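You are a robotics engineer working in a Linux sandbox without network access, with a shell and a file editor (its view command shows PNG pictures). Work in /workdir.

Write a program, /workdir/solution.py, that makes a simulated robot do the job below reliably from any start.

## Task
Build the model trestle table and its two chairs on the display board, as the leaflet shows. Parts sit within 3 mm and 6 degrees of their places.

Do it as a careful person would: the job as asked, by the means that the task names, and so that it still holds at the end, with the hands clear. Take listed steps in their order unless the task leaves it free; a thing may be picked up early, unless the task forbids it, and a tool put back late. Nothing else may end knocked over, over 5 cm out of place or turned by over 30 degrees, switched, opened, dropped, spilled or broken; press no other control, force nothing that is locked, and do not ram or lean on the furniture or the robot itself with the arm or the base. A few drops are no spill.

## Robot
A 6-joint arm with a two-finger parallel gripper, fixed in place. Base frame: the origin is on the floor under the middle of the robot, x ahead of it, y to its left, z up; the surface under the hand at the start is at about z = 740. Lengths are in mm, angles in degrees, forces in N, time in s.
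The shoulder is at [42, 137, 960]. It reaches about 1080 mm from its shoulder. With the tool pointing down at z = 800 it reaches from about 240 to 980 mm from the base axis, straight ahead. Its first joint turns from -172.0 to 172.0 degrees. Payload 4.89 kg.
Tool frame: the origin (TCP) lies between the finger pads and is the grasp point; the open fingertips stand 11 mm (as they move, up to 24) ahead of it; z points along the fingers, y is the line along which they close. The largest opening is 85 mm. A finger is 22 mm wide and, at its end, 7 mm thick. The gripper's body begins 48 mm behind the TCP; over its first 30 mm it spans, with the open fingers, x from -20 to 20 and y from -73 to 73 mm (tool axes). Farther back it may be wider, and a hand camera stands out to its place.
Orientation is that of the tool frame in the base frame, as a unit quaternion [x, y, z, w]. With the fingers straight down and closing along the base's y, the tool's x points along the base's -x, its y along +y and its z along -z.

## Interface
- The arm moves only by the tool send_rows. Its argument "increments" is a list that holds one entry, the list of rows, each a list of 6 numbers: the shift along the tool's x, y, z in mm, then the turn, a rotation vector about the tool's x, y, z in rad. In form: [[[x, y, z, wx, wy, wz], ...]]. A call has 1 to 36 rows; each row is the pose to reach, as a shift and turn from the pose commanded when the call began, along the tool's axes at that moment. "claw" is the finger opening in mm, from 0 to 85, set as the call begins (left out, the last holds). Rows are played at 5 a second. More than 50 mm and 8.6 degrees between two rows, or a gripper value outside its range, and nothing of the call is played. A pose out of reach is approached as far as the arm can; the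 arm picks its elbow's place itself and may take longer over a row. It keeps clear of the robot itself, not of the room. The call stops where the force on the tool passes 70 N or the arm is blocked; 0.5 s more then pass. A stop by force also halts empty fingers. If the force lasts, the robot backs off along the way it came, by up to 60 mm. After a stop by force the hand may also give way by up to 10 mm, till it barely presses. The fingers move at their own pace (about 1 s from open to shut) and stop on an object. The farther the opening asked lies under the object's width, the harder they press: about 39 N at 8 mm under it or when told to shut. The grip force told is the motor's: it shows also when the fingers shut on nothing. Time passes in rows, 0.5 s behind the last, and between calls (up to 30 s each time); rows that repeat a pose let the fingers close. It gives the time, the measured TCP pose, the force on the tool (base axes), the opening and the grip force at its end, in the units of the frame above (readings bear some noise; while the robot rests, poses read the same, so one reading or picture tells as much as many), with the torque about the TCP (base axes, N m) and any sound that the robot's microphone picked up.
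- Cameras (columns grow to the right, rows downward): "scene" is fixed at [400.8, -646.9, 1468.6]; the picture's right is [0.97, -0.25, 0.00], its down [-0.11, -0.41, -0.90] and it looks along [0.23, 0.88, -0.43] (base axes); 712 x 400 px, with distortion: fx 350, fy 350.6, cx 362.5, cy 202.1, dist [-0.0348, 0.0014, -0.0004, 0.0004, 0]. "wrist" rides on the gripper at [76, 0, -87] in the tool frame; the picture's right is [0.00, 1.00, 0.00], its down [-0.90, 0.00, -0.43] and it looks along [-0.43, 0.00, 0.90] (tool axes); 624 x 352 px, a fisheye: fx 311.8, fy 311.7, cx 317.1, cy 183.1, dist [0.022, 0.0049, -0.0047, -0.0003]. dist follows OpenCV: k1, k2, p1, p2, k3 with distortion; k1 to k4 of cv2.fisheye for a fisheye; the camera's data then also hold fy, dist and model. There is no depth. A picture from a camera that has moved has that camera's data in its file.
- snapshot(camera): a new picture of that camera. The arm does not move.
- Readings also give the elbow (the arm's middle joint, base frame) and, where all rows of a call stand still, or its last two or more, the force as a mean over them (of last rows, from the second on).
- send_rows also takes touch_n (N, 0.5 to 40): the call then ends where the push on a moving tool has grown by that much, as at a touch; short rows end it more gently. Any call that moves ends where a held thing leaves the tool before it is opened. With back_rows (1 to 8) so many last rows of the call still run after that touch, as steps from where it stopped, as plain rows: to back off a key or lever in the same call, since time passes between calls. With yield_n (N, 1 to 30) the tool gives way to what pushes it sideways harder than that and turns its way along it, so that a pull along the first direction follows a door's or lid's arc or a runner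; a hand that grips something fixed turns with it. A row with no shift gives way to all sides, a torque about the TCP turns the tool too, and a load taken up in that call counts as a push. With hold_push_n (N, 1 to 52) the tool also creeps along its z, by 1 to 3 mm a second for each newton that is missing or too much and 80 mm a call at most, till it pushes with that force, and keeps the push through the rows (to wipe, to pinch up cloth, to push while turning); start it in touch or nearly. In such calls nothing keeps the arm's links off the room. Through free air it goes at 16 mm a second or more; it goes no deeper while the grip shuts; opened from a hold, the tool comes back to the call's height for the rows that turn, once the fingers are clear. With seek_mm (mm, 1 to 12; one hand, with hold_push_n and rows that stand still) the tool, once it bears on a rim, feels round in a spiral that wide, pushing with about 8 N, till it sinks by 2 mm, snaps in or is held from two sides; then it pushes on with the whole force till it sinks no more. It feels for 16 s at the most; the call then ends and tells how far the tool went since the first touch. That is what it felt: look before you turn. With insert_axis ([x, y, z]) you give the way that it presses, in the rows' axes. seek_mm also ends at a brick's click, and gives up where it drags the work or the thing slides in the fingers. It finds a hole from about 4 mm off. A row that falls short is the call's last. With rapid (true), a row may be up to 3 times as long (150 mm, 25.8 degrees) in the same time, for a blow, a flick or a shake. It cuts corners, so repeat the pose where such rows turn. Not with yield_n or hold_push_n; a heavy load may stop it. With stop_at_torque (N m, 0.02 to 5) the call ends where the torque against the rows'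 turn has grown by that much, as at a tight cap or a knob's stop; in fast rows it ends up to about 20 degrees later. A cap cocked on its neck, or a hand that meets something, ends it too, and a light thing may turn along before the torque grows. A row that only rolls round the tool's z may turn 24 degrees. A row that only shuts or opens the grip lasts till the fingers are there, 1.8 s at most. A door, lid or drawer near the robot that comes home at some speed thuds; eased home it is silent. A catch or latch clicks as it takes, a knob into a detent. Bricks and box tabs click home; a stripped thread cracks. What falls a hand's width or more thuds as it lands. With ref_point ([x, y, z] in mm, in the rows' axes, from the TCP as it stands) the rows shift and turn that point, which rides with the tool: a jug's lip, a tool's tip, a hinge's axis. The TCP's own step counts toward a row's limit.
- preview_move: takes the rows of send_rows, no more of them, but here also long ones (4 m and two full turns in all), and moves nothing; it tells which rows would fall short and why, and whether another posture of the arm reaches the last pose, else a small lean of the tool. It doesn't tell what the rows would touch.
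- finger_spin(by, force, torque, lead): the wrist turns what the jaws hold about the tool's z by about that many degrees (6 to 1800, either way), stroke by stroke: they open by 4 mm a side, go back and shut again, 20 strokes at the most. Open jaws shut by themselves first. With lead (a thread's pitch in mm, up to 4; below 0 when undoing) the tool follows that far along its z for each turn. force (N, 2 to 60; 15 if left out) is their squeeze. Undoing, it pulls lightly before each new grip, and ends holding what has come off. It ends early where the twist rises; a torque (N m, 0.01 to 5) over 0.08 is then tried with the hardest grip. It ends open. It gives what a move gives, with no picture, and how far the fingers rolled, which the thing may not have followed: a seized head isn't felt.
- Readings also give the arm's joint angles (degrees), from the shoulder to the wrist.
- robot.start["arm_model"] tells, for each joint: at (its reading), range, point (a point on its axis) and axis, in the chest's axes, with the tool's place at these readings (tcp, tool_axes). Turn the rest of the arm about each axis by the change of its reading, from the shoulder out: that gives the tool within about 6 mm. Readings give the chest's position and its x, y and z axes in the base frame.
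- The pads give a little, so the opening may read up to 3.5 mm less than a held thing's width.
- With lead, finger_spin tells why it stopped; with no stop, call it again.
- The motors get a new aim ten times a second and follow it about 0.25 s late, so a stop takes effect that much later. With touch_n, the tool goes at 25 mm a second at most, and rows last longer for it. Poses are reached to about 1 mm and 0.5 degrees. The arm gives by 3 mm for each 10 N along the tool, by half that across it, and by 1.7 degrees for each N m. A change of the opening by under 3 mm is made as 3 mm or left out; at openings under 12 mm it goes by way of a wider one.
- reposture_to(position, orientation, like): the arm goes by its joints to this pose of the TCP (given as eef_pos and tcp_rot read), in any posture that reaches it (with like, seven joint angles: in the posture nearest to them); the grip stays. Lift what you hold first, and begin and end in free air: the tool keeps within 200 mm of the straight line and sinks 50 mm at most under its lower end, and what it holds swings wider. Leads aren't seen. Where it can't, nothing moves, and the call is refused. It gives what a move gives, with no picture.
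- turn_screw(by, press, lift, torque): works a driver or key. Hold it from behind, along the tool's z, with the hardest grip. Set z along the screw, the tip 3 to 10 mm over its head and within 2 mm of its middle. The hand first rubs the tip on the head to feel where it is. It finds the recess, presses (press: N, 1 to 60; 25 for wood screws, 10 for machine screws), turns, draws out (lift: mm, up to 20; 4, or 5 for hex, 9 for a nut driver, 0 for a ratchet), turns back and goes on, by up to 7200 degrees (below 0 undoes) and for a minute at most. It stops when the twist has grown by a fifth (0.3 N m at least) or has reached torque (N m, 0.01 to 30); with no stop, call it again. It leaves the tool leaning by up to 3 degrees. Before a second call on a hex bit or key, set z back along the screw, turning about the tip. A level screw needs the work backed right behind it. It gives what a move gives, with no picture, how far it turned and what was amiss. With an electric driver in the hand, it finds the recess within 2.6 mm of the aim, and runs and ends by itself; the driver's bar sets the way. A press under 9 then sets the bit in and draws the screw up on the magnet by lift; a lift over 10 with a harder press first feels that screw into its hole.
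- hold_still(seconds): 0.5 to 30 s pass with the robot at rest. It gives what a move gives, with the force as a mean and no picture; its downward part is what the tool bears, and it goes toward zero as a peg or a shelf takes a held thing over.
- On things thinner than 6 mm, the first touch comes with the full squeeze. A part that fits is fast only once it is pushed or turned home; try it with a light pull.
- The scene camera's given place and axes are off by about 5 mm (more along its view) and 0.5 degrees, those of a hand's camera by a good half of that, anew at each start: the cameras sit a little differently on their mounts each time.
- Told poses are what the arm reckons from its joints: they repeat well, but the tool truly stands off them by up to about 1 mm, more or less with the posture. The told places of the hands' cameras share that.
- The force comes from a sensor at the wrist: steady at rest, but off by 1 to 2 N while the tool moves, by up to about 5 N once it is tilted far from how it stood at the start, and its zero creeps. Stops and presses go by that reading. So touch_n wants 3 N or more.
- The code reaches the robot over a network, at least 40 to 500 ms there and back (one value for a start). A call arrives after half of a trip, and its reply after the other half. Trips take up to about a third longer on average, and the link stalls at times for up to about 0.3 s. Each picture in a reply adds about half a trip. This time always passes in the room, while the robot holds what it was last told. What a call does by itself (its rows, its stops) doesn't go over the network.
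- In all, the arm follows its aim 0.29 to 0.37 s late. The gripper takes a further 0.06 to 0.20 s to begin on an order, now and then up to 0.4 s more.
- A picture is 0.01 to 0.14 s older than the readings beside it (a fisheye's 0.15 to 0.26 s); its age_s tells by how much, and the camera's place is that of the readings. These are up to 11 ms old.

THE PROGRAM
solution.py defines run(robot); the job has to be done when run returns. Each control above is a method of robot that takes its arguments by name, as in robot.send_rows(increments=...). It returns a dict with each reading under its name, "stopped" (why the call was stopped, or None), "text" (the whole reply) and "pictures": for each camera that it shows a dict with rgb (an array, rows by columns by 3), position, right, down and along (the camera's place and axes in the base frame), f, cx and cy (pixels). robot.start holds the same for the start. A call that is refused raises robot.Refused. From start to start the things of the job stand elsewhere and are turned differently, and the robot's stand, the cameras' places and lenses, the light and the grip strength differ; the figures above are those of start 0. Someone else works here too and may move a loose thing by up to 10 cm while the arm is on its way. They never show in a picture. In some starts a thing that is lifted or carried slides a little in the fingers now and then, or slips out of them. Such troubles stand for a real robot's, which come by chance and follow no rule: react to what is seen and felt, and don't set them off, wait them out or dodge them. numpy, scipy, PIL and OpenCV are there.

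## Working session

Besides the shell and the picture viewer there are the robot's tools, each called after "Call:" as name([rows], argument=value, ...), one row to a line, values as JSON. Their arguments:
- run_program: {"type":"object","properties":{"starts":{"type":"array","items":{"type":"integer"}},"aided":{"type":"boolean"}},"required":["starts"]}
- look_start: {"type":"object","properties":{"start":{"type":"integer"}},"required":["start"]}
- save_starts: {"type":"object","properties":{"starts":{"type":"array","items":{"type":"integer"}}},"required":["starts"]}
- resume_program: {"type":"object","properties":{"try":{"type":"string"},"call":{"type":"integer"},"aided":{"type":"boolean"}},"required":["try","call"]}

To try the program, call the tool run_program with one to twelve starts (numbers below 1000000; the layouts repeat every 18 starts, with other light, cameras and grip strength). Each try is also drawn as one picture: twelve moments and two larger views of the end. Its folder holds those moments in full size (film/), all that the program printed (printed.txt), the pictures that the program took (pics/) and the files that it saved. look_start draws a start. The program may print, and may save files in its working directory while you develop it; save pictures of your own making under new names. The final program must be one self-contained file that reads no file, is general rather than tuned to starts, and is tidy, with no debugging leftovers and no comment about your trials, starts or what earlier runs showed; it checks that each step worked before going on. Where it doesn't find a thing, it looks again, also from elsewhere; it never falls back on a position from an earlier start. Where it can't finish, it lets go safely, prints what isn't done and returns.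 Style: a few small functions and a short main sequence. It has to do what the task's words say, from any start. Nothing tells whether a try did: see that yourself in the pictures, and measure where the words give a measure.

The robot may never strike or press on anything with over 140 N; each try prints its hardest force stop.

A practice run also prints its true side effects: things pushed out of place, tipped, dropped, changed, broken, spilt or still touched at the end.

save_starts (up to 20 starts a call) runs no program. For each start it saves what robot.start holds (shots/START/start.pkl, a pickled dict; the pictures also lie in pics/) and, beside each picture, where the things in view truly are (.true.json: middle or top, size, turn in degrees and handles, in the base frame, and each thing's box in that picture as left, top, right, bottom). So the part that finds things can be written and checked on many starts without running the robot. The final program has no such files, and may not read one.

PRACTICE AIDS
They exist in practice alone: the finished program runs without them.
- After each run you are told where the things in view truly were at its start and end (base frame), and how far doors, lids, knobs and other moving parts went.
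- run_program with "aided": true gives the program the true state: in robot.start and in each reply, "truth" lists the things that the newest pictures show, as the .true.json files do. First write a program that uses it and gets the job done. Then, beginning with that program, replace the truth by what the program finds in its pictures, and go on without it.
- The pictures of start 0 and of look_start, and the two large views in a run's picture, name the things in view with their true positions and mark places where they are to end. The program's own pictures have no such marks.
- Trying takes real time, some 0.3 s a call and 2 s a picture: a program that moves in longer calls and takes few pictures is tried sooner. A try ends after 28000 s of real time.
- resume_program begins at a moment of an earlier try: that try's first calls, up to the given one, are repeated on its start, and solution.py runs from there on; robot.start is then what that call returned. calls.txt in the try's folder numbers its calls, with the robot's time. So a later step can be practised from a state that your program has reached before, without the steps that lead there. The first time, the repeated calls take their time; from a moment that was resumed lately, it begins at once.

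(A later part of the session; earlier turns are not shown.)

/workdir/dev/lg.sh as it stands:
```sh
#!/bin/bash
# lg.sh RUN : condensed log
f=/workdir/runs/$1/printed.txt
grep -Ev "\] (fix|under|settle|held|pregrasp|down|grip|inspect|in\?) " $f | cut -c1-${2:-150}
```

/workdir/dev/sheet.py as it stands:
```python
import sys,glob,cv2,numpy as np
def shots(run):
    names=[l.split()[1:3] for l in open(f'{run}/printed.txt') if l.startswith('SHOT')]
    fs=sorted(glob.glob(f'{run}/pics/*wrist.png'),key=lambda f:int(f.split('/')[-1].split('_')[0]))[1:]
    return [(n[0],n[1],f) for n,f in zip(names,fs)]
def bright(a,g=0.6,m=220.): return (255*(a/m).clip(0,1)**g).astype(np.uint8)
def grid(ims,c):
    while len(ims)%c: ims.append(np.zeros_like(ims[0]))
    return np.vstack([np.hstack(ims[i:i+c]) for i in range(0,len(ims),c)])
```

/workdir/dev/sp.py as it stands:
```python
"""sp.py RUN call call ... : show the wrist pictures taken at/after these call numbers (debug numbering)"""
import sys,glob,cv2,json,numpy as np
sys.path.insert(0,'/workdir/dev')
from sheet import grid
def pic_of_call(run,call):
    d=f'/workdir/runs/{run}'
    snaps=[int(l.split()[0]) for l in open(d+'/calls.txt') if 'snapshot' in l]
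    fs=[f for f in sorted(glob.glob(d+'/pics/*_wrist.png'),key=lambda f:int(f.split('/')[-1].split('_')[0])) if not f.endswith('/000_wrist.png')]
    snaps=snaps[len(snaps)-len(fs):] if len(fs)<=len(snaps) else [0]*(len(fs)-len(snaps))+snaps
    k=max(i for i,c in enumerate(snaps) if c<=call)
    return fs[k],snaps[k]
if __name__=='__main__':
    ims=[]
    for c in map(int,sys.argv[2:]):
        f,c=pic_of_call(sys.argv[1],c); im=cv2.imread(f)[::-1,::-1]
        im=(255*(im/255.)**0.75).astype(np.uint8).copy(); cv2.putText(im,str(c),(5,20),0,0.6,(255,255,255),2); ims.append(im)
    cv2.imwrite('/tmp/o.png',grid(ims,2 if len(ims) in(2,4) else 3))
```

```bash
cd /workdir; dev/lg.sh 016_start0 130 | head -135
```

```text
[36] === step 0 cpu 20
[40] plan frame [   0.      0.     66.78  127.29 -127.29    0.  ] 55.4 69.4 2.09 0.0
[50] insert err [ 0.29 -0.09  0.05 -0.14  0.21 -0.05] [0.  0.5 0.9] [-0.05, -0.11, 0.01] stopped in row 11: None
[54] verify [-0.13 -0.48  0.27 -0.    0.05  0.05] 0.69 offset 0.6
[54] === step 1 cpu 23
[58] plan frame [   0.      0.     66.78  127.29 -127.29    0.  ] 55.4 69.4 2.19 0.0
[68] insert err [ 0.1   0.19 -0.22 -0.28 -0.25 -0.32] [-0.1  0.1  0.5] [-0.03, -0.04, 0.0] stopped in row 9:  None
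[72] verify [-0.06 -0.25  0.03 -0.33 -0.11  0.11] 0.61 offset 0.36
[72] === step 2 cpu 25
[76] plan seat [  0.     0.    27.56 127.29 127.29   0.  ] 43 57.0 2.13 0.0
the seat was not gripped as planned
the seat is not where it was seen
[94] plan seat [  0.     0.    28.61   0.   180.01   0.  ] 35 49.0 1.99 0.0
[104] insert err [-0.26  0.31 -0.57 -0.24  0.09  0.15] [-0.5  0.1  0.7] [-0.02, -0.07, 0.0] stopped in row 9:  None
[108] verify [-0.01  0.53  0.84  0.42  0.14 -0.28] 0.63 offset 1.19
[108] === step 3 cpu 32
[112] plan seat [  0.     1.92  28.98 124.73 124.73  -5.45] 43 57.0 3.32 0.0
[122] insert err [-0.49 -0.45 -0.49 -0.22 -0.21 -0.4 ] [-0.4 -0.1  1.2] [0.03, -0.03, -0.01] stopped in row 9:  None
[126] verify [ 0.1  -0.33  0.78 -0.46 -0.23  0.26] 0.58 offset 1.04
[126] === step 4 cpu 34
[130] plan splat [   0.      0.     51.03  127.29 -127.29    0.  ] 51.8 65.8 1.51 0.0
[140] insert err [-0.73 -0.04 -8.52 -0.24 -0.09 -0.23] [0.  0.1 1.1] [-0.01, 0.01, -0.01] stopped in row 7:  None
[143] insert err [-0.06 -0.35 -0.81 -0.04  0.17  0.3 ] [-0.2 -0.2  0.9] [0.01, -0.01, -0.01] stopped in row 13: None
[147] verify [ 0.41 -0.51  0.54 -1.04 -0.07 -0.2 ] 0.59 offset 0.97
[147] === step 5 cpu 36
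[151] plan splat [   0.      0.     51.03  127.29 -127.29    0.  ] 51.8 65.8 1.54 0.0
[161] insert err [ 0.28 -0.03 -0.21 -0.15  0.12 -0.01] [-0.5 -0.2  4.7] [-0.03, 0.04, -0.01]  None
[165] verify [-0.23 -0.97  0.49 -1.04  0.22  0.22] 0.55 offset 1.27
[165] === step 6 cpu 38
[169] plan crest [  0.     0.    20.46 127.29 127.29   0.  ] 58.4 72.4 2.17 0.0
[179] insert err [ 0.19 -0.22 -0.93 -0.17 -0.07  0.06] [-0.3  0.   1. ] [-0.01, -0.06, -0.02] stopped in row 12: None
[183] verify [-0.32  0.06  0.75  0.2   0.12  0.34] 0.52 offset 0.9
[183] === step 7 cpu 41
[187] plan crest [  0.     0.    20.46 127.29 127.29   0.  ] 58.4 72.4 1.71 0.0
[197] insert err [-0.03  0.12 -0.72 -0.43  0.08 -0.1 ] [-0.2 -0.1  1.2] [0.0, -0.06, -0.02] stopped in row 12: None
[201] verify [ 0.19  0.1   0.89  0.6  -0.43  0.09] 0.65 offset 1.19
[201] === step 8 cpu 43
[205] plan foot [  0.     0.    26.38   0.   180.01   0.  ] 17.4 31.4 1.12 0.0
[215] insert err [ 0.26  0.01 -0.03  0.32 -0.14 -0.39] [-0.1  0.4  0.5] [-0.04, -0.02, -0.01] stopped in row 13: None
[219] verify [-0.21  0.17  0.23  0.03 -0.29  0.35] 0.76 offset 0.78
[219] === step 9 cpu 46
[223] plan foot [  0.     0.    26.38 180.01  -0.     0.  ] 17.4 31.4 1.33 0.0
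[233] insert err [-0.13 -0.17 -7.07  0.02 -0.09 -0.47] [-0.2  0.7 -0.2] [-0.11, -0.02, -0.01] stopped in row 8:  None
[236] insert err [ 0.2  -0.55 -7.81 -0.12 -0.02 -0.  ] [-0.3  0.3  0.1] [-0.02, 0.04, 0.01] stopped in row 8:  None
[239] insert err [-0.24  0.08 -0.07  0.03 -0.09 -0.  ] [0.1 0.6 0.8] [-0.05, 0.01, 0.01] stopped in row 13: None
[243] verify [ 0.99  0.28  0.36 -0.09  0.33 -0.16] 0.75 offset 1.34
[243] === step 10 cpu 49
[247] plan lower [  0.     0.    41.17   0.   180.01   0.  ] 13.7 27.7 0.87 0.0
[257] insert err [ 0.15  0.15 -0.64 -0.19 -0.07  0.24] [0.2 0.7 1.5] [-0.07, 0.03, 0.0] stopped in row 12: None
[261] verify [-0.08  0.06  0.26 -0.02 -0.17  0.05] 0.69 offset 0.37
[261] === step 11 cpu 51
[265] plan lower [  0.     0.    41.17 180.01  -0.     0.  ] 13.7 27.7 1.11 0.0
[275] insert err [ 0.33  0.14 -0.62  0.19 -0.33 -0.42] [0.  0.6 1.2] [-0.08, 0.03, -0.01] stopped in row 13: None
[279] verify [0.42 0.03 0.62 0.01 0.6  0.68] 0.68 offset 1.18
[279] === step 12 cpu 54
[287] plan stretcher [  0.     0.    26.27   0.   180.01   0.  ] 17.8 31.8 1.97 0.0
[297] insert err [-0.03  0.13 -0.11  0.04  0.13 -0.28] [-0.3  0.9  1.2] [-0.09, -0.01, -0.02] stopped in row 22: None
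[301] verify [-0.04  0.17  0.3  -0.02 -0.06  0.08] 0.86 offset 0.53
[301] === step 13 cpu 56
[305] plan upper [  0.     0.    25.47 180.01  -0.     0.  ] 13.7 27.7 0.92 0.0
[312] SLID [ 1.29  0.18 -1.3   0.14  0.81  0.1 ] 0.65
[315] insert err [ -0.84  -0.14 -13.93  -0.02  -0.19  -0.08] [-0.1  0.9  0.9] [-0.11, -0.03, 0.0] stopped in row 6:  None
[318] insert err [ 0.27 -0.17 -1.66 -0.28  0.28 -0.05] [0.4 0.8 1.3] [-0.08, 0.03, 0.0] stopped in row 16: None
[319] harder err [ 0.13 -0.03 -1.36  0.27  0.14 -0.05] [-1.4  0.1 10. ] [-0.16, 0.08, -0.01]  None
[323] verify [-0.52  0.17  1.44  0.1  -0.55  0.11] 0.69 offset 1.93
[323] === step 14 cpu 59
[327] plan upper [   0.     -5.35   39.69 -116.41 -116.41  -20.53] 59.4 73.4 5.84 0.0
[337] insert err [-0.38  0.13 -0.6   0.1  -0.02 -0.43] [-0.5  0.2  1.9] [-0.01, -0.06, -0.03] stopped in row 16: None
[341] verify [ 0.16 -0.38  0.63  0.08 -0.2   0.37] 0.78 offset 0.82
[341] === step 15 cpu 62
[345] plan bearer [  0.     0.    26.32   0.   180.01   0.  ] 15.9 29.9 1.84 0.0
[355] insert err [ 0.52 -0.18 -0.95  0.28 -0.27  0.08] [-0.2  0.9  1.8] [-0.08, -0.06, -0.01] stopped in row 11: None
[359] verify [ 0.23 -0.25  0.2  -0.3  -0.13 -0.1 ] 0.7 offset 0.57
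[359] === step 16 cpu 65
[363] plan bearer [  0.     0.    26.32 180.01  -0.     0.  ] 15.9 29.9 1.83 0.0
[373] insert err [ 0.15 -0.47 -0.36 -0.09 -0.1   0.26] [0.1 0.5 1. ] [-0.04, -0.01, -0.01] stopped in row 12: None
[377] verify [-0.01  0.21  0.18 -0.03 -0.21 -0.25] 0.75 offset 0.5
[377] === step 17 cpu 67
[385] plan plank [  0.     0.    23.74   0.   180.01   0.  ] 44.4 58.4 2.03 0.0
[395] insert err [ 0.03  0.13 -0.83  0.26 -0.53  0.3 ] [-0.2  1.2  1.2] [-0.13, -0.02, 0.0] stopped in row 12: None
[399] verify [ 0.14 -0.04  0.02 -0.2  -0.28 -0.14] 0.76 offset 0.82
[399] === step 18 cpu 70
[407] plan plank [  0.     0.    27.74   0.   180.01   0.  ] 44.4 58.4 6.2 4.29
[417] insert err [-0.29  0.01 -9.19  0.04 -0.11  0.22] [-0.2  0.4  0.9] [-0.1, -0.05, -0.02] stopped in row 8:  None
[420] insert err [-0.16  0.13 -8.83 -0.05 -0.15 -0.22] [-0.2  0.7  1.1] [-0.03, -0.04, 0.0] stopped in row 7:  None
[423] insert err [ 0.3   0.01 -8.93  0.13 -0.17  0.16] [-0.2  1.   0.3] [-0.1, -0.04, -0.02] stopped in row 8:  None
[426] insert err [-0.23 -0.51 -8.85 -0.19 -0.04  0.22] [-0.5  0.8  1.1] [-0.03, -0.06, -0.02] stopped in row 8:  None
[429] insert err [ 0.26 -0.72 -9.05  0.46 -0.27 -0.2 ] [-0.2  0.6  0.6] [0.03, -0.01, -0.03] stopped in row 8:  None
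[432] insert err [-0.7  -0.28 -8.88 -0.19  0.03 -0.2 ] [-0.6  0.5  0.6] [-0.07, -0.09, 0.0] stopped in row 7:  None
[435] insert err [-0.13 -0.53 -8.91  0.16 -0.23 -0.04] [0.1 0.6 1.1] [-0.02, 0.03, 0.0] stopped in row 8:  None
[438] insert err [-0.04  0.16 -9.12 -0.   -0.17 -0.15] [-0.2  0.5  0.7] [-0.06, -0.05, -0.03] stopped in row 7:  None
[440] set down [-0.21 -0.46  0.24 -0.18 -0.24 -0.03] stopped in row 12: the force on the tool changed by as much  
[446] plan plank [  0.     0.    27.74   0.   180.01   0.  ] 44.4 58.4 6.11 4.11
[456] insert err [ 0.18 -0.21 -9.39  0.06 -0.18  0.1 ] [0.  0.3 1.2] [0.0, 0.01, -0.01] stopped in row 7:  None
[459] insert err [-0.35 -0.29 -9.23 -0.14 -0.22  0.19] [-0.1  0.5  1. ] [0.01, 0.02, -0.01] stopped in row 7:  None
[462] insert err [-0.61  0.08 -9.31  0.07 -0.32  0.17] [-0.3  0.5  0.5] [-0.07, -0.04, -0.01] stopped in row 7:  None
[465] insert err [-0.02 -0.15 -9.22 -0.13 -0.37  0.41] [-0.1  0.   0.8] [0.02, -0.03, -0.01] stopped in row 7:  None
[468] insert err [ 0.69  0.22 -9.26  0.1  -0.41 -0.17] [-0.1  0.6  0.7] [0.0, 0.01, -0.02] stopped in row 7:  None
[471] insert err [ 0.07  0.95 -9.28 -0.03 -0.3   0.39] [-0.5  0.3  0.9] [0.03, -0.04, -0.03] stopped in row 7:  None
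[474] insert err [ 0.02  0.43 -9.22  0.08 -0.34 -0.13] [-0.1  0.9  0.8] [-0.08, -0.01, 0.01] stopped in row 7:  None
[477] insert err [ 0.05  0.05 -9.19 -0.15 -0.23 -0.15] [-0.3  0.2  0.3] [-0.04, -0.09, -0.01] stopped in row 7:  None
[479] set down [-0.04 -0.07 -0.14  0.14 -0.34 -0.  ] stopped in row 12: the force on the tool changed by as much  
[485] plan plank [  0.     0.    27.74   0.   180.01   0.  ] 44.4 58.4 6.13 4.11
[495] insert err [-0.41 -0.12 -9.17  0.07 -0.39  0.21] [-0.2  0.1  0.6] [-0.02, -0.06, 0.0] stopped in row 7:  None
[498] insert err [-0.15  1.04 -9.08  0.15 -0.21 -0.2 ] [-0.3  0.1  0.2] [-0.06, -0.06, -0.01] stopped in row 7:  None
[501] insert err [-0.01  0.01 -9.19  0.1  -0.1   0.27] [-0.1  0.2  0.4] [-0.01, -0.08, 0.0] stopped in row 7:  None
[504] insert err [-0.   -0.57 -9.08 -0.03 -0.27  0.07] [-0.1  0.3  0.7] [0.04, 0.02, -0.02] stopped in row 8:  None
[507] insert err [ 0.56 -0.74 -9.48 -0.02 -0.12 -0.05] [-0.3  0.7  0.5] [-0.08, -0.03, -0.01] stopped in row 7:  None
[510] insert err [-0.41 -0.17 -8.86  0.23 -0.28  0.08] [-0.5  0.7  0.6] [-0.06, -0.07, 0.0] stopped in row 7:  None
[513] insert err [ 0.14 -0.34 -8.98 -0.01 -0.24  0.1 ] [-0.6  0.6  0.4] [-0.04, -0.08, 0.0] stopped in row 7:  None
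[516] insert err [-0.24 -0.89 -9.08  0.05 -0.22 -0.34] [-0.2  0.1  0.6] [0.0, -0.04, 0.0] stopped in row 8:  None
[518] set down [-0.11 -0.27 -0.2  -0.29 -0.28 -0.02] stopped in row 13: the force on the tool changed by as much  
[524] plan plank [  0.     0.    27.74   0.   180.01   0.  ] 44.4 58.4 6.12 4.09
the plank was not gripped as planned
[534] plan plank [  0.     0.    27.74   0.   180.01   0.  ] 44.4 58.4 6.12 4.09
[544] insert err [ 0.02  0.53 -9.63 -0.13 -0.18  0.57] [0.1 0.7 1.4] [0.02, 0.07, -0.03] stopped in row 7:  None
[547] insert err [-0.24 -0.04 -9.29 -0.07 -0.24  0.11] [-0.4  0.3 -0.4] [-0.03, -0.02, 0.0] stopped in row 7:  None
[550] insert err [-0.26 -0.77 -9.39 -0.06 -0.4  -0.27] [-0.9  0.6  0.9] [0.02, -0.06, -0.02] stopped in row 7:  None
[553] insert err [-0.06 -0.38 -9.5  -0.06 -0.47  0.31] [-0.5  0.3  0.4] [-0.02, -0.07, -0.03] stopped in row 7:  None
[556] insert err [ 0.34 -0.66 -9.56 -0.16 -0.45  0.25] [-0.7  1.   0.6] [-0.12, -0.08, 0.0] stopped in row 7:  None
[559] insert err [-0.29 -0.61 -9.54 -0.05 -0.14 -0.25] [-0.2  0.6  0.6] [-0.04, 0.02, -0.01] stopped in row 7:  None
[562] insert err [ 0.45 -0.13 -9.47 -0.13 -0.35 -0.17] [-0.6  0.8  0.6] [-0.08, -0.07, 0.0] stopped in row 7:  None
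[565] insert err [ 0.17  0.24 -9.19  0.1  -0.27  0.39] [-0.3  0.6  0.2] [-0.06, -0.01, 0.0] stopped in row 7:  None
[567] set down [-0.29  0.09  0.07  0.08 -0.27 -0.19] stopped in row 12: the force on the tool changed by as much  
[573] plan plank [  0.     0.    27.74   0.   180.01   0.  ] 44.4 58.4 6.17 4.21
[583] insert err [-0.25 -1.16 -8.74 -0.12 -0.32  0.43] [-0.8  0.5  0.9] [-0.12, -0.13, -0.03] stopped in row 7:  None
[586] insert err [-0.18 -0.05 -8.9  -0.04 -0.21 -0.11] [-0.5  0.7  1.1] [-0.05, -0.07, -0.03] stopped in row 7:  None
[589] insert err [-0.6   0.24 -8.91 -0.04 -0.18 -0.13] [-0.5  1.1  1.1] [-0.1, -0.06, -0.03] stopped in row 8:  None
[592] insert err [-0.34 -1.18 -8.91  0.04 -0.24 -0.12] [-0.3  0.8  1.2] [-0.1, -0.06, -0.01] stopped in row 7:  None
[595] insert err [ 0.74 -0.61 -8.74 -0.05 -0.23 -0.11] [-0.5  0.4  0.8] [-0.06, -0.04, -0.01] stopped in row 7:  None
[598] insert err [ 0.01  0.27 -8.73  0.11 -0.21 -0.14] [-0.2  0.8  1.2] [-0.03, 0.01, -0.02] stopped in row 8:  None
[601] insert err [ 0.11  0.57 -8.57  0.13 -0.36 -0.25] [-0.3  0.8  0.9] [-0.05, -0.01, -0.03] stopped in row 8:  None
[604] insert err [ 0.12 -0.7  -8.68  0.11 -0.27 -0.12] [-0.5  0.6  0.6] [-0.07, -0.09, 0.0] stopped in row 7:  None
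[606] set down [-0.32 -0.01  0.65 -0.26 -0.11  0.07] stopped in row 13: the force on the tool changed by as much  
[612] plan plank [  0.     0.    27.74   0.   180.01   0.  ] 44.4 58.4 6.21 4.31
```

```bash
cd /workdir && awk '/^\[377\] ===/,/^\[430\]/' runs/016_start0/printed.txt | cut -c1-140 | head -70; python dev/sp.py 016_start0 379 381 399 401 403 416
```

```text
[377] === step 17 cpu 67
[379] fix [-0.04  0.11  0.11 -0.   -0.   -0.01] 0.68
[381] fix [-0.07 -0.04 -0.1   0.01  0.01  0.  ] 0.69
[381] under bearer [-0.39  0.09  0.01 -0.   -0.46  0.03] 0.78 tilt 0.46
[381] under bearer [ 0.17  0.08  0.03 -0.    0.18  0.1 ] 0.76 tilt 0.18
[385] settle 1.18 0.78 10.83
[385] inspect plank [-0.13 -1.37  0.94  0.59  0.15  0.02] 0.47 z 12.0 tilt 0.0
[385] plan plank [  0.     0.    23.74   0.   180.01   0.  ] 44.4 58.4 2.03 0.0
[387] pregrasp [-0.05  0.99 -0.   -0.    0.01  0.17] 0.36
[388] down [-0.58  0.34  0.41 -0.01 -0.26  0.08] [-0.3  0.7  0.7] None
[389] grip 44.4 44.4 32.5 [-0.1  0.5  0.8]
[392] fix [ 0.16 -0.1   0.31  0.01  0.01  0.01] 0.68
[392] held [-0.14  0.12  0.03 -0.02 -0.53  0.04] 0.66 loose [-0.39  0.93 -0.08] 0.74
[392] under bearer [ 0.13 -0.09 -0.02  0.    0.1   0.02] 0.8 tilt 0.36
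[392] under bearer [-0.09  0.03  0.03 -0.   -0.17  0.01] 0.31 tilt 0.01
[394] fix [ 0.07 -0.19  0.15 -0.01  0.    0.02] 0.69
[394] held [-0.06 -0.05  0.02  0.   -0.19  0.06] 0.69 loose [-0.23  0.83  0.4 ] 0.75
[394] under bearer [-0.16 -0.03  0.03  0.   -0.26 -0.01] 0.76 tilt 0.61
[394] under bearer [-0.07  0.08  0.07 -0.   -0.12  0.01] 0.42 tilt 0.06
[395] insert err [ 0.03  0.13 -0.83  0.26 -0.53  0.3 ] [-0.2  1.2  1.2] [-0.13, -0.02, 0.0] stopped in row 12: None
[396] fix [ 0.01 -0.2   0.2   0.01  0.    0.01] 0.67
[396] held [ 0.02  0.07  0.01 -0.03  0.02  0.01] 0.65 loose [-0.09  0.73  0.43] 0.73
[396] under bearer [ 0.11 -0.13  0.01  0.    0.09 -0.03] 0.77 tilt 0.53
[396] under bearer [-0.13  0.03  0.03 -0.   -0.23  0.  ] 0.24 tilt 0.16
[396] in? 2.09
[399] fix [ 0.08 -0.03  0.12  0.    0.    0.03] 0.67
[399] under bearer [ 0.21  0.05 -0.05 -0.    0.17  0.01] 0.83 tilt 0.36
[399] under bearer [ 0.17  0.02  0.03 -0.    0.23  0.02] 0.52 tilt 0.29
[399] verify [ 0.14 -0.04  0.02 -0.2  -0.28 -0.14] 0.76 offset 0.82
[399] === step 18 cpu 70
[401] fix [ 0.02  0.2   0.07 -0.01 -0.   -0.01] 0.67
[403] fix [-0.25  0.09 -0.08  0.   -0.    0.  ] 0.66
[403] under bearer [-0.22  0.04 -0.09 -0.   -0.14 -0.07] 0.74 tilt 0.5
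[403] under bearer [-0.07 -0.04 -0.06  0.   -0.19 -0.09] 0.77 tilt 0.1
[407] settle 0.74 0.03 11.26
[407] inspect plank [-0.28  0.27  0.75 -0.29 -0.15 -0.12] 0.58 z 12.0 tilt 0.0
[407] plan plank [  0.     0.    27.74   0.   180.01   0.  ] 44.4 58.4 6.2 4.29
[409] pregrasp [-0.14  0.14 -0.02 -0.    0.01  0.02] 0.58
[410] down [ 0.08 -0.77 -0.57  0.36 -0.08 -0.19] [-0.2  0.5  0.7] None
[411] grip 44.4 44.4 35.2 [-0.5  0.8  0.6]
[414] fix [ 0.07 -0.1  -0.12  0.03  0.01  0.02] 0.69
[414] held [ 0.04  0.09  0.01 -0.03 -0.13 -0.07] 0.65 loose [ 0.48  0.28 -0.05] 0.66
[414] under bearer [ 0.28  0.06  0.04 -0.    0.6  -0.09] 0.76 tilt 0.11
[414] under bearer [-0.02 -0.03 -0.03  0.   -0.13  0.03] 0.57 tilt 0.02
[416] fix [ 0.12  0.09 -0.17  0.02  0.01 -0.02] 0.7
[416] held [ 0.03  0.04  0.   -0.01 -0.12 -0.03] 0.67 loose [ 0.1   0.04 -0.14] 0.67
[416] under bearer [-0.18  0.01  0.01 -0.   -0.25 -0.03] 0.54 tilt 0.14
[416] under bearer [ 0.3   0.01 -0.06 -0.    0.34 -0.04] 0.58 tilt 0.31
[417] insert err [-0.29  0.01 -9.19  0.04 -0.11  0.22] [-0.2  0.4  0.9] [-0.1, -0.05, -0.02] stopped in row 8:  None
[419] fix [0.09 0.14 0.05 0.02 0.01 0.02] 0.69
[419] held [ 0.01 -0.01  0.   -0.   -0.    0.03] 0.66 loose [0.62 0.05 0.04] 0.68
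[419] under bearer [ 0.07  0.    0.   -0.    0.14 -0.01] 0.63 tilt 0.0
[419] under bearer [-0.28  0.    0.01 -0.   -0.47 -0.01] 0.59 tilt 0.16
[420] insert err [-0.16  0.13 -8.83 -0.05 -0.15 -0.22] [-0.2  0.7  1.1] [-0.03, -0.04, 0.0] stopped in row 7:  None
[422] fix [ 0.02 -0.22 -0.    0.03  0.01  0.  ] 0.69
[422] held [-0.05  0.    0.   -0.01 -0.03 -0.02] 0.67 loose [-0.16  0.07 -0.02] 0.67
[422] under bearer [-0.02  0.    0.   -0.   -0.02 -0.  ] 0.55 tilt 0.02
[422] under bearer [-0.02  0.01 -0.01 -0.   -0.06 -0.01] 0.57 tilt 0.22
[423] insert err [ 0.3   0.01 -8.93  0.13 -0.17  0.16] [-0.2  1.   0.3] [-0.1, -0.04, -0.02] stopped in row 8:  None
[425] fix [-0.14  0.14 -0.08  0.02  0.01  0.03] 0.69
[425] held [-0.   -0.01  0.   -0.    0.02  0.01] 0.65 loose [0.05 0.03 0.06] 0.66
[425] under bearer [ 0.04  0.    0.   -0.    0.07 -0.  ] 0.59 tilt 0.05
[425] under bearer [-0.13  0.01 -0.   -0.   -0.23 -0.03] 0.6 tilt 0.45
[426] insert err [-0.23 -0.51 -8.85 -0.19 -0.04  0.22] [-0.5  0.8  1.1] [-0.03, -0.06, -0.02] stopped in row 8:  None
[428] fix [-0.08 -0.05  0.04  0.02  0.01  0.02] 0.69
[428] held [ 0.01  0.02  0.   -0.01 -0.02 -0.01] 0.65 loose [0.06 0.12 0.06] 0.65
[428] under bearer [-0.06  0.    0.   -0.   -0.09 -0.01] 0.61 tilt 0.04
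[428] under bearer [ 0.02 -0.01 -0.02  0.   -0.02 -0.02] 0.58 tilt 0.47
[429] insert err [ 0.26 -0.72 -9.05  0.46 -0.27 -0.2 ] [-0.2  0.6  0.6] [0.03, -0.01, -0.03] stopped in row 8:  None
[431] fix [-0.09  0.   -0.01  0.02  0.01  0.02] 0.69
```

View /tmp/o.png

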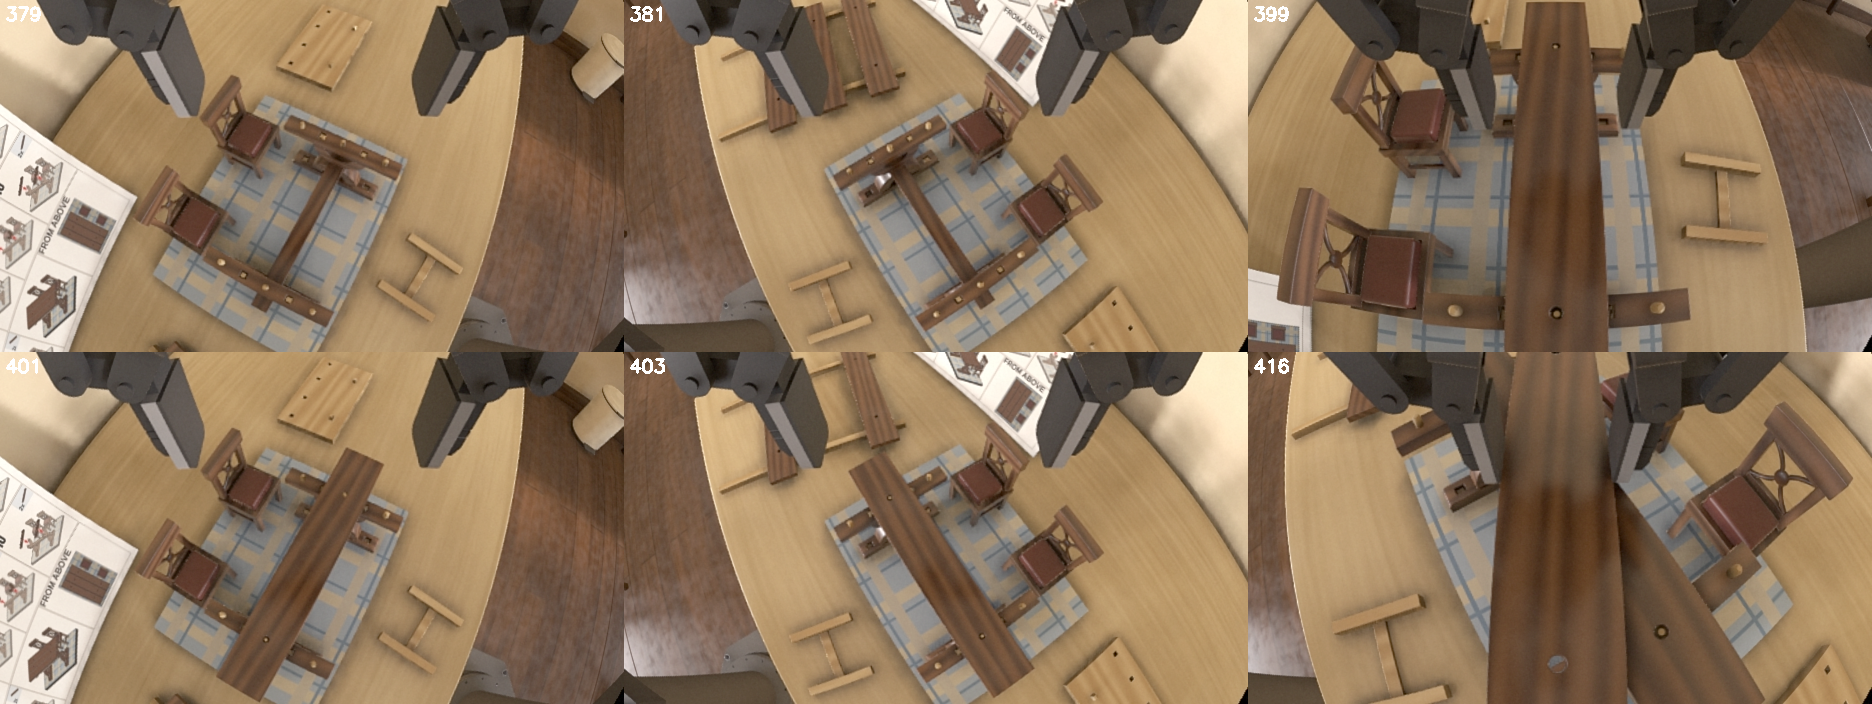

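```bash
cd /workdir && awk '/^\[72\] ===/,/^\[97\]/' runs/016_start0/printed.txt | cut -c1-140 | head -30; echo; awk '/=== step 2/,/^\[124\]/' runs/016_start10/printed.txt | cut -c1-140 | head -80; python dev/sp.py 016_start0 74 76 78 85 87 89; cp /tmp/o.png /tmp/o1.png; python dev/sp.py 016_start10 92 94 96 101 103 105 107 108 110
```

```text
[72] === step 2 cpu 25
[76] settle 3.06 5.27 -2.78
[76] inspect seat [ 0.08  0.03 -0.25 -0.36  1.87 -0.66] 0.52 z -0.0 tilt 0.0
[76] plan seat [  0.     0.    27.56 127.29 127.29   0.  ] 43 57.0 2.13 0.0
[78] pregrasp [-0.08 -0.11 -0.04  0.01  0.   -0.14] 0.58
[79] down [-0.06 -0.17  0.24  0.09  0.12 -0.19] [-0.5 -0.1  0.1] None
[80] grip 43 33.2 0.0 [-0.2 -0.2  0.1]
the seat was not gripped as planned
the seat is not where it was seen
[94] settle 1.7 1.95 -1.61
[94] inspect seat [ 0.33 -0.2  -0.31 -4.48 -1.97  0.34] 0.6 z -0.0 tilt 0.0
[94] plan seat [  0.     0.    28.61   0.   180.01   0.  ] 35 49.0 1.99 0.0
[96] pregrasp [ 0.25  0.29 -0.01  0.    0.   -0.03] 0.58
[97] down [-0.41 -0.12  1.11 -0.27 -0.24 -0.12] [-0.1  0.3 -0.1] None

[86] === step 2 cpu 27
[90] settle 1.54 0.89 -1.5
[90] inspect seat [-0.05 -0.52  0.54  2.15  0.59  0.76] 0.5 z -0.0 tilt 0.0
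[90] plan seat [  0.     0.    29.61   0.   180.01   0.  ] 35 49.0 3.09 0.0
[92] pregrasp [-0.57  0.35 -0.01 -0.    0.    0.11] 0.54
[93] down [-0.38 -0.19 -0.42  0.12  0.19 -0.01] [-0.2 -0.2 -0.2] None
[94] grip 35 34.8 30.9 [-0.3  0.   0.1]
[97] fix [-0.16 -0.06  0.21 -0.03  0.03 -0.01] 0.65
[97] held [ 0.18 -0.11 -0.01  0.02 -0.68 -0.03] 0.66 loose [ 1.15  0.34 -2.76] 0.73
[97] under frame [-0.1   0.03 -0.   -0.   -0.   -0.02] 0.6 tilt 0.0
[99] fix [-0.27 -0.02  0.22 -0.01  0.05 -0.01] 0.65
[99] held [ 0.42 -0.19 -0.01 -0.04 -0.76  0.13] 0.76 loose [ 0.96  0.46 -2.34] 0.79
[99] under frame [ 0.    0.01 -0.   -0.   -0.   -0.09] 0.63 tilt 0.01
[100] insert err [ 0.11 -0.06 -0.4  -0.05  0.16  0.09] [-0.1  0.   0.6] [0.0, 0.01, 0.02] stopped in row 10: None
[101] fix [-0.19  0.01  0.25 -0.    0.04 -0.02] 0.65
[101] held [ 0.03 -0.04 -0.    0.   -0.13  0.05] 0.68 loose [ 1.18  0.08 -2.02] 0.77
[101] under frame [-0.05 -0.02 -0.01 -0.   -0.    0.03] 0.56 tilt 0.01
[101] in? 0.32
[104] fix [-0.3  -0.01  0.26 -0.02  0.02  0.  ] 0.66
[104] under frame [ 0.28  0.01  0.   -0.    0.    0.08] 0.73 tilt 0.01
[104] verify [ 0.07  0.45  1.02 -0.    0.02 -0.6 ] 0.57 offset 1.25
[104] === step 3 cpu 29
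[108] settle 3.09 6.1 -2.42
[108] inspect seat [-1.14 -2.85 -3.25 -5.89  5.19 -3.2 ] 0.61 z -0.0 tilt 0.0
[108] plan seat [  0.     5.93  29.12 119.28 119.28 -15.7 ] 43 57.0 4.67 0.0
[110] pregrasp [ 0.58 -0.68 -0.03  0.01 -0.   -0.19] 0.66
[111] down [-0.06  0.45 -0.4   0.04 -0.01 -0.13] [-0.3  0.5  0.4] None
[112] grip 43 42.9 31.0 [-0.7  0.7  0.7]
[115] fix [-0.12 -0.26 -0.24  0.02  0.01 -0.  ] 0.65
[115] held [ 0.45 -0.3  -0.01  0.03 -0.75 -0.04] 0.68 loose [ 0.48  1.04 -2.41] 0.7
[115] under frame [ 0.06  0.02  0.   -0.    0.    0.02] 0.6 tilt 0.0
[117] fix [-0.08 -0.16  0.07  0.02  0.01 -0.01] 0.65
[117] held [ 0.3   0.02 -0.01 -0.02 -0.52  0.08] 0.72 loose [ 0.47  0.   -0.97] 0.73
[117] under frame [ 0.04  0.05  0.   -0.   -0.    0.02] 0.61 tilt 0.0
[118] insert err [-0.39 -0.02  0.15 -0.05 -0.36  0.18] [-0.6 -0.1  4.6] [-0.02, -0.08, -0.03]  None
[119] fix [-0.37 -0.29 -0.13  0.03  0.01 -0.  ] 0.63
[119] held [-0.    0.04  0.   -0.    0.    0.01] 0.16 loose [-0.15  0.04 -0.13] 0.2
[119] SLID [  6.41  -0.     8.8   -0.01 -22.39   0.02] 0.77
[119] under frame [-0.1   0.07  0.   -0.01 -0.   -0.03] 0.6 tilt 0.01
[119] in? 14.93
[121] fix [-0.17 -0.27  0.08  0.03  0.02  0.01] 0.66
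[121] held [-0.43 -0.03 -0.    0.03 -0.17 -0.04] 0.23 loose [0.8  0.72 1.17] 0.52
[121] SLID [ 0.8  -0.02  0.72  0.03  1.17 -0.02] 0.52
[121] under frame [ 0.08 -0.4  -0.01  0.01  0.    0.03] 0.61 tilt 0.01
[122] insert err [-0.93  0.34  1.87 -0.11 -0.21 -0.38] [ 0.9  0.2 -0.3] [-0.08, 0.11, -0.01]  None
[123] fix [-0.12 -0.12  0.02  0.01  0.01  0.01] 0.65
[123] held [ 0.01 -0.06  0.    0.03  0.   -0.01] 0.14 loose [-0.15  0.07 -0.15] 0.13
[123] SLID [ -2.9    0.01   1.     0.09 -10.67  -0.08] 0.71
[123] under frame [-0.33  0.03  0.   -0.   -0.01 -0.09] 0.54 tilt 0.02
[123] in? 12.9
[125] fix [-0.3  -0.06  0.05  0.04  0.02  0.  ] 0.66
[125] held [-0.21 -0.01 -0.    0.01 -0.14  0.01] 0.12 loose [0.99 1.1  2.98] 0.55
[125] SLID [ 0.99  0.03  1.1  -0.04  2.98 -0.01] 0.55
[125] under frame [ 0.09  0.01  0.   -0.    0.    0.12] 0.47 tilt 0.01
[126] insert err [-0.32  0.08  1.92  0.23 -0.27 -0.  ] [ 0.2 -1.  -0.3] [0.06, 0.09, -0.02]  None
[127] fix [-0.36  0.04  0.04  0.02  0.02  0.02] 0.67
[127] held [-0.01 -0.02  0.    0.    0.01  0.02] 0.1 loose [ 0.61 -0.03  1.18] 0.17
[127] SLID [ -0.65  -0.02   7.57  -0.02 -25.54   0.06] 0.68
[127] under frame [ 0.11  0.11 -0.   -0.    0.    0.01] 0.59 tilt 0.02
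[127] in? 21.57
[129] fix [-1.11  0.17 -0.1   0.03 -0.04  0.  ] 0.66
[129] held [ 0.09  0.06  0.   -0.03  0.07 -0.04] 0.13 loose [-0.21  1.69  2.44] 0.3
[129] SLID [ 5.42 -0.06 -2.32 -0.1  13.3   0.25] 0.76
[129] under frame [ 0.01  0.02  0.   -0.    0.   -0.04] 0.7 tilt 0.02
[130] insert err [-0.59 -0.06  2.76  0.27  0.14  0.35] [ 1.  -0.8 -2.1] [-0.06, 0.24, -0.06]  None
[131] fix [-0.18 -0.1   0.08  0.02  0.03  0.01] 0.67
[131] held [-0.34 -0.01  0.01  0.15 -0.11 -0.23] 0.74 loose [ 0.29 -0.53  0.13] 0.58
[131] under frame [ 0.02 -0.09 -0.    0.    0.   -0.09] 0.77 tilt 0.02
[131] in? 2.78
[134] fix [-0.24 -0.1  -0.1   0.02  0.    0.02] 0.66
[134] under frame [-0.06 -0.02  0.   -0.   -0.   -0.1 ] 0.79 tilt 0.02
[134] verify [-0.28  0.58 -2.7  -0.28  0.02  0.21] 0.61 offset 2.9
[136] fix [-0.09 -0.08 -0.11  0.    0.    0.01] 0.66
[138] fix [ 0.11 -0.04  0.    0.03  0.01  0.05] 0.67
[138] under frame [-0.05 -0.19 -0.    0.   -0.   -0.14] 0.59 tilt 0.02
[138] verify [-0.35  0.43 -2.7  -0.28  0.03  0.41] 0.04 offset 2.9
[140] fix [ 0.03  0.1  -0.06 -0.    0.01 -0.02] 0.66
[142] fix [ 0.06 -0.13  0.1   0.03  0.01  0.04] 0.67
the seat is not where it was seen
[144] fix [-0.07  0.12  0.02 -0.01  0.01 -0.  ] 0.65
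```

View /tmp/o1.png

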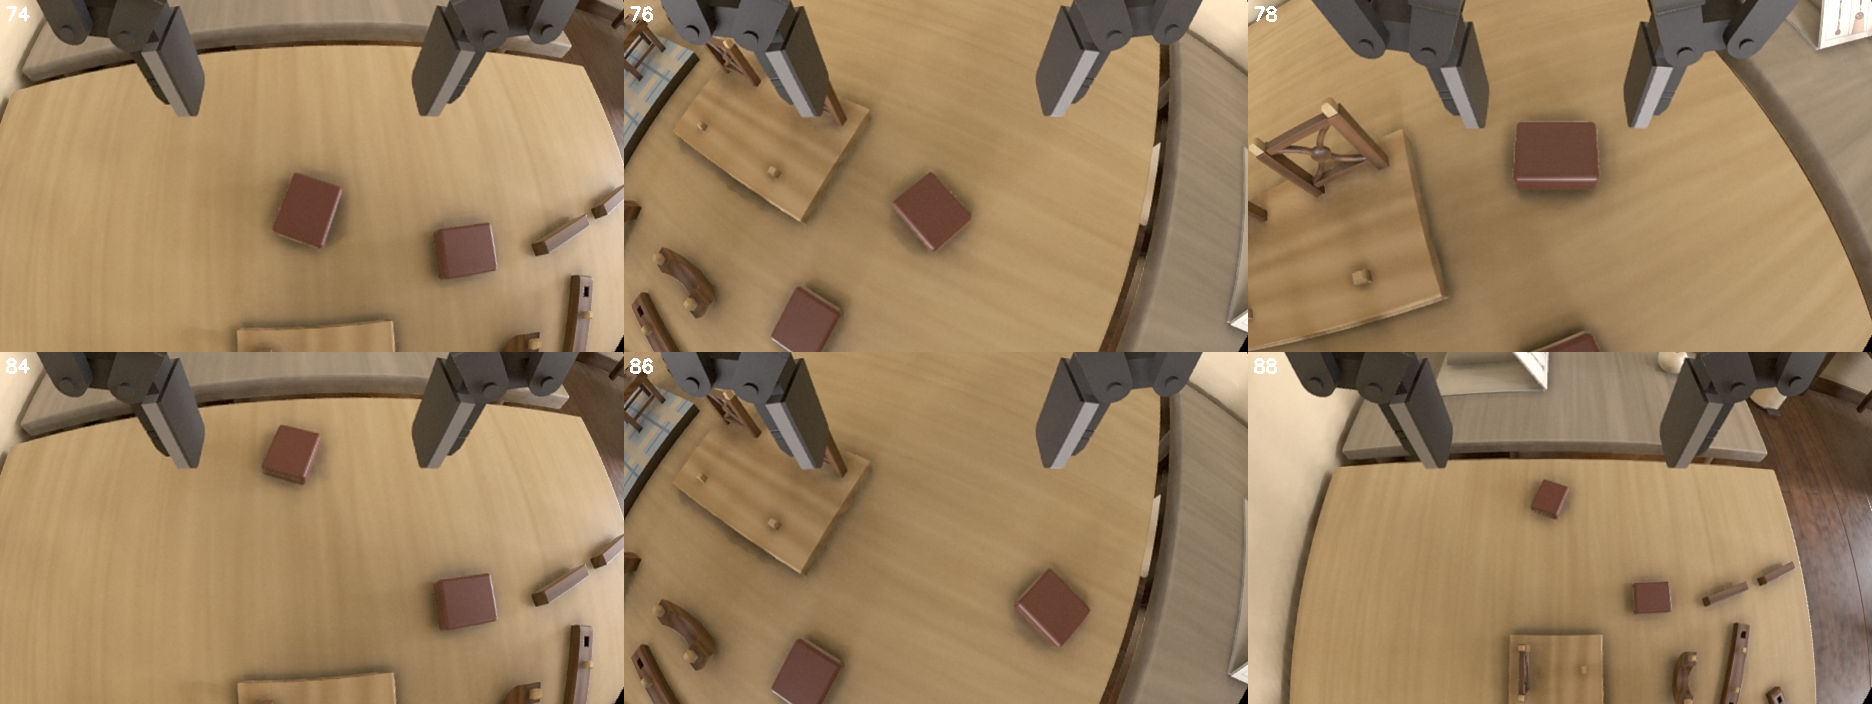

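View /tmp/o.png

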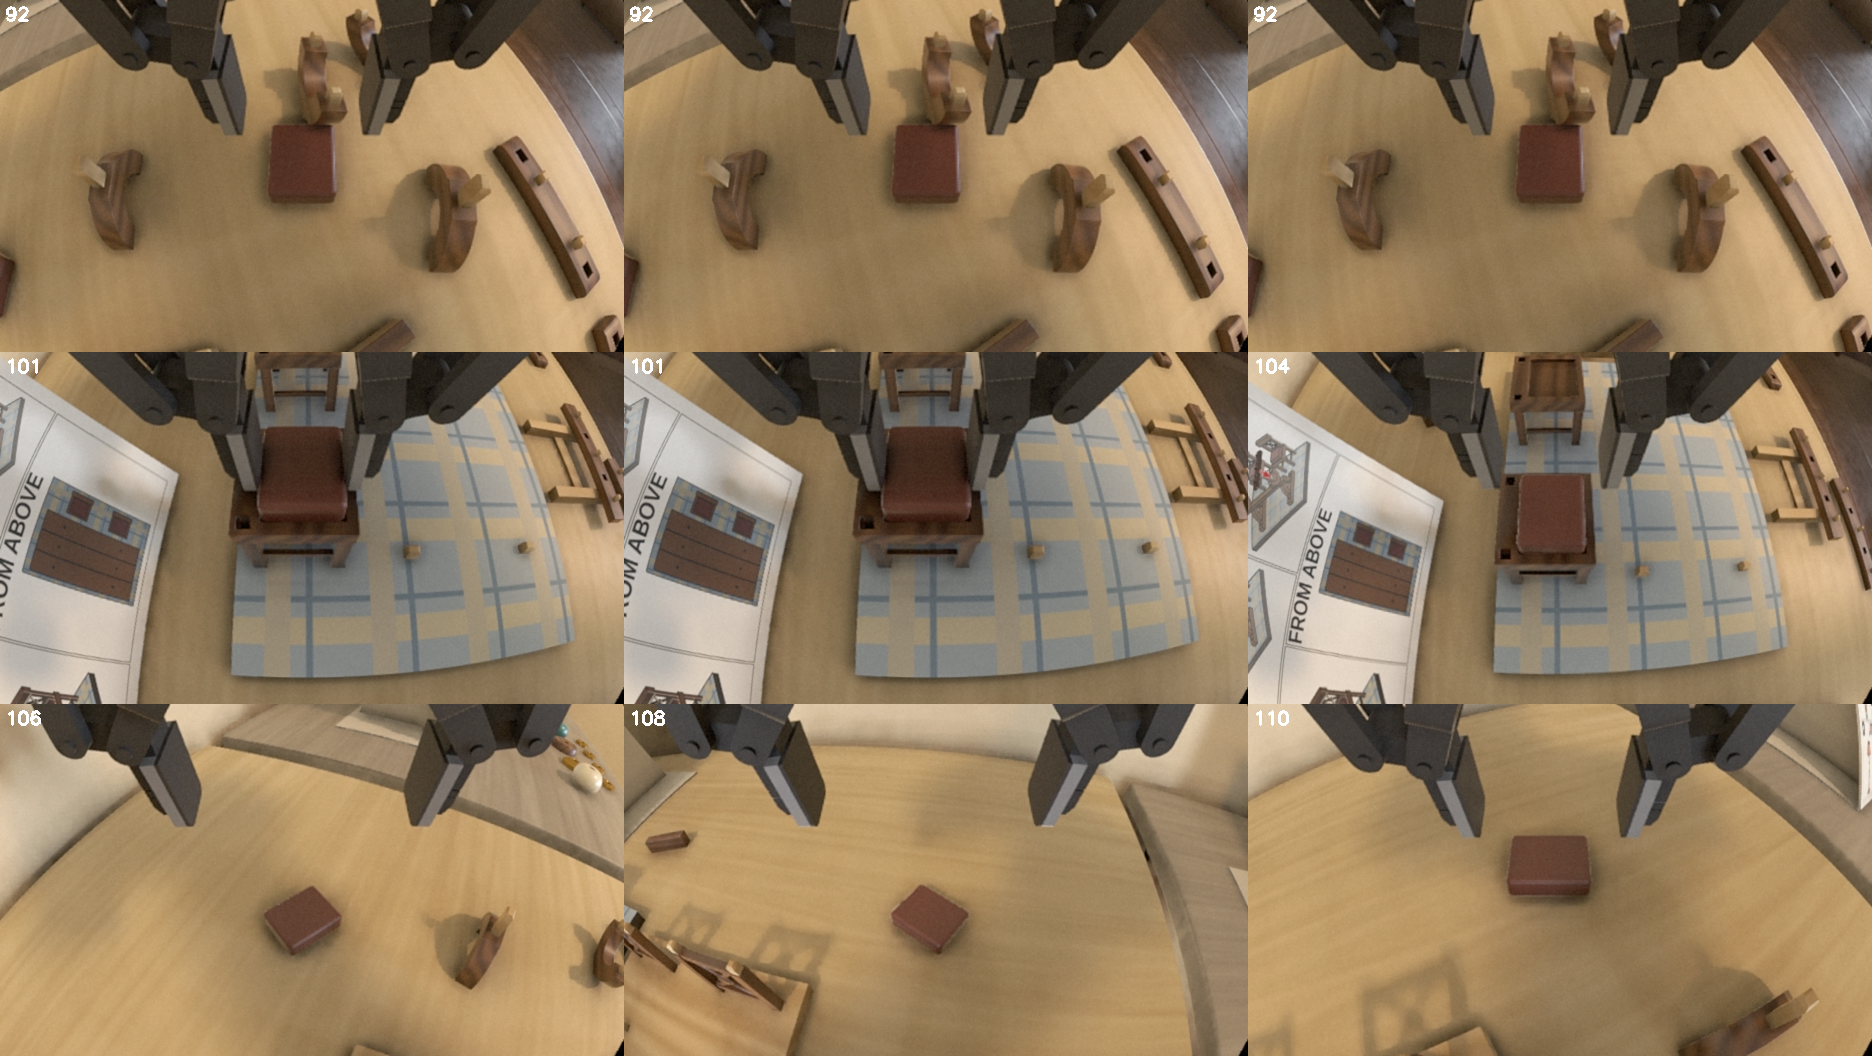

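```bash
cd /workdir && python dev/sp.py 016_start10 115 117 119 121 123 127 131 134 138
```

```text
(no output)
```

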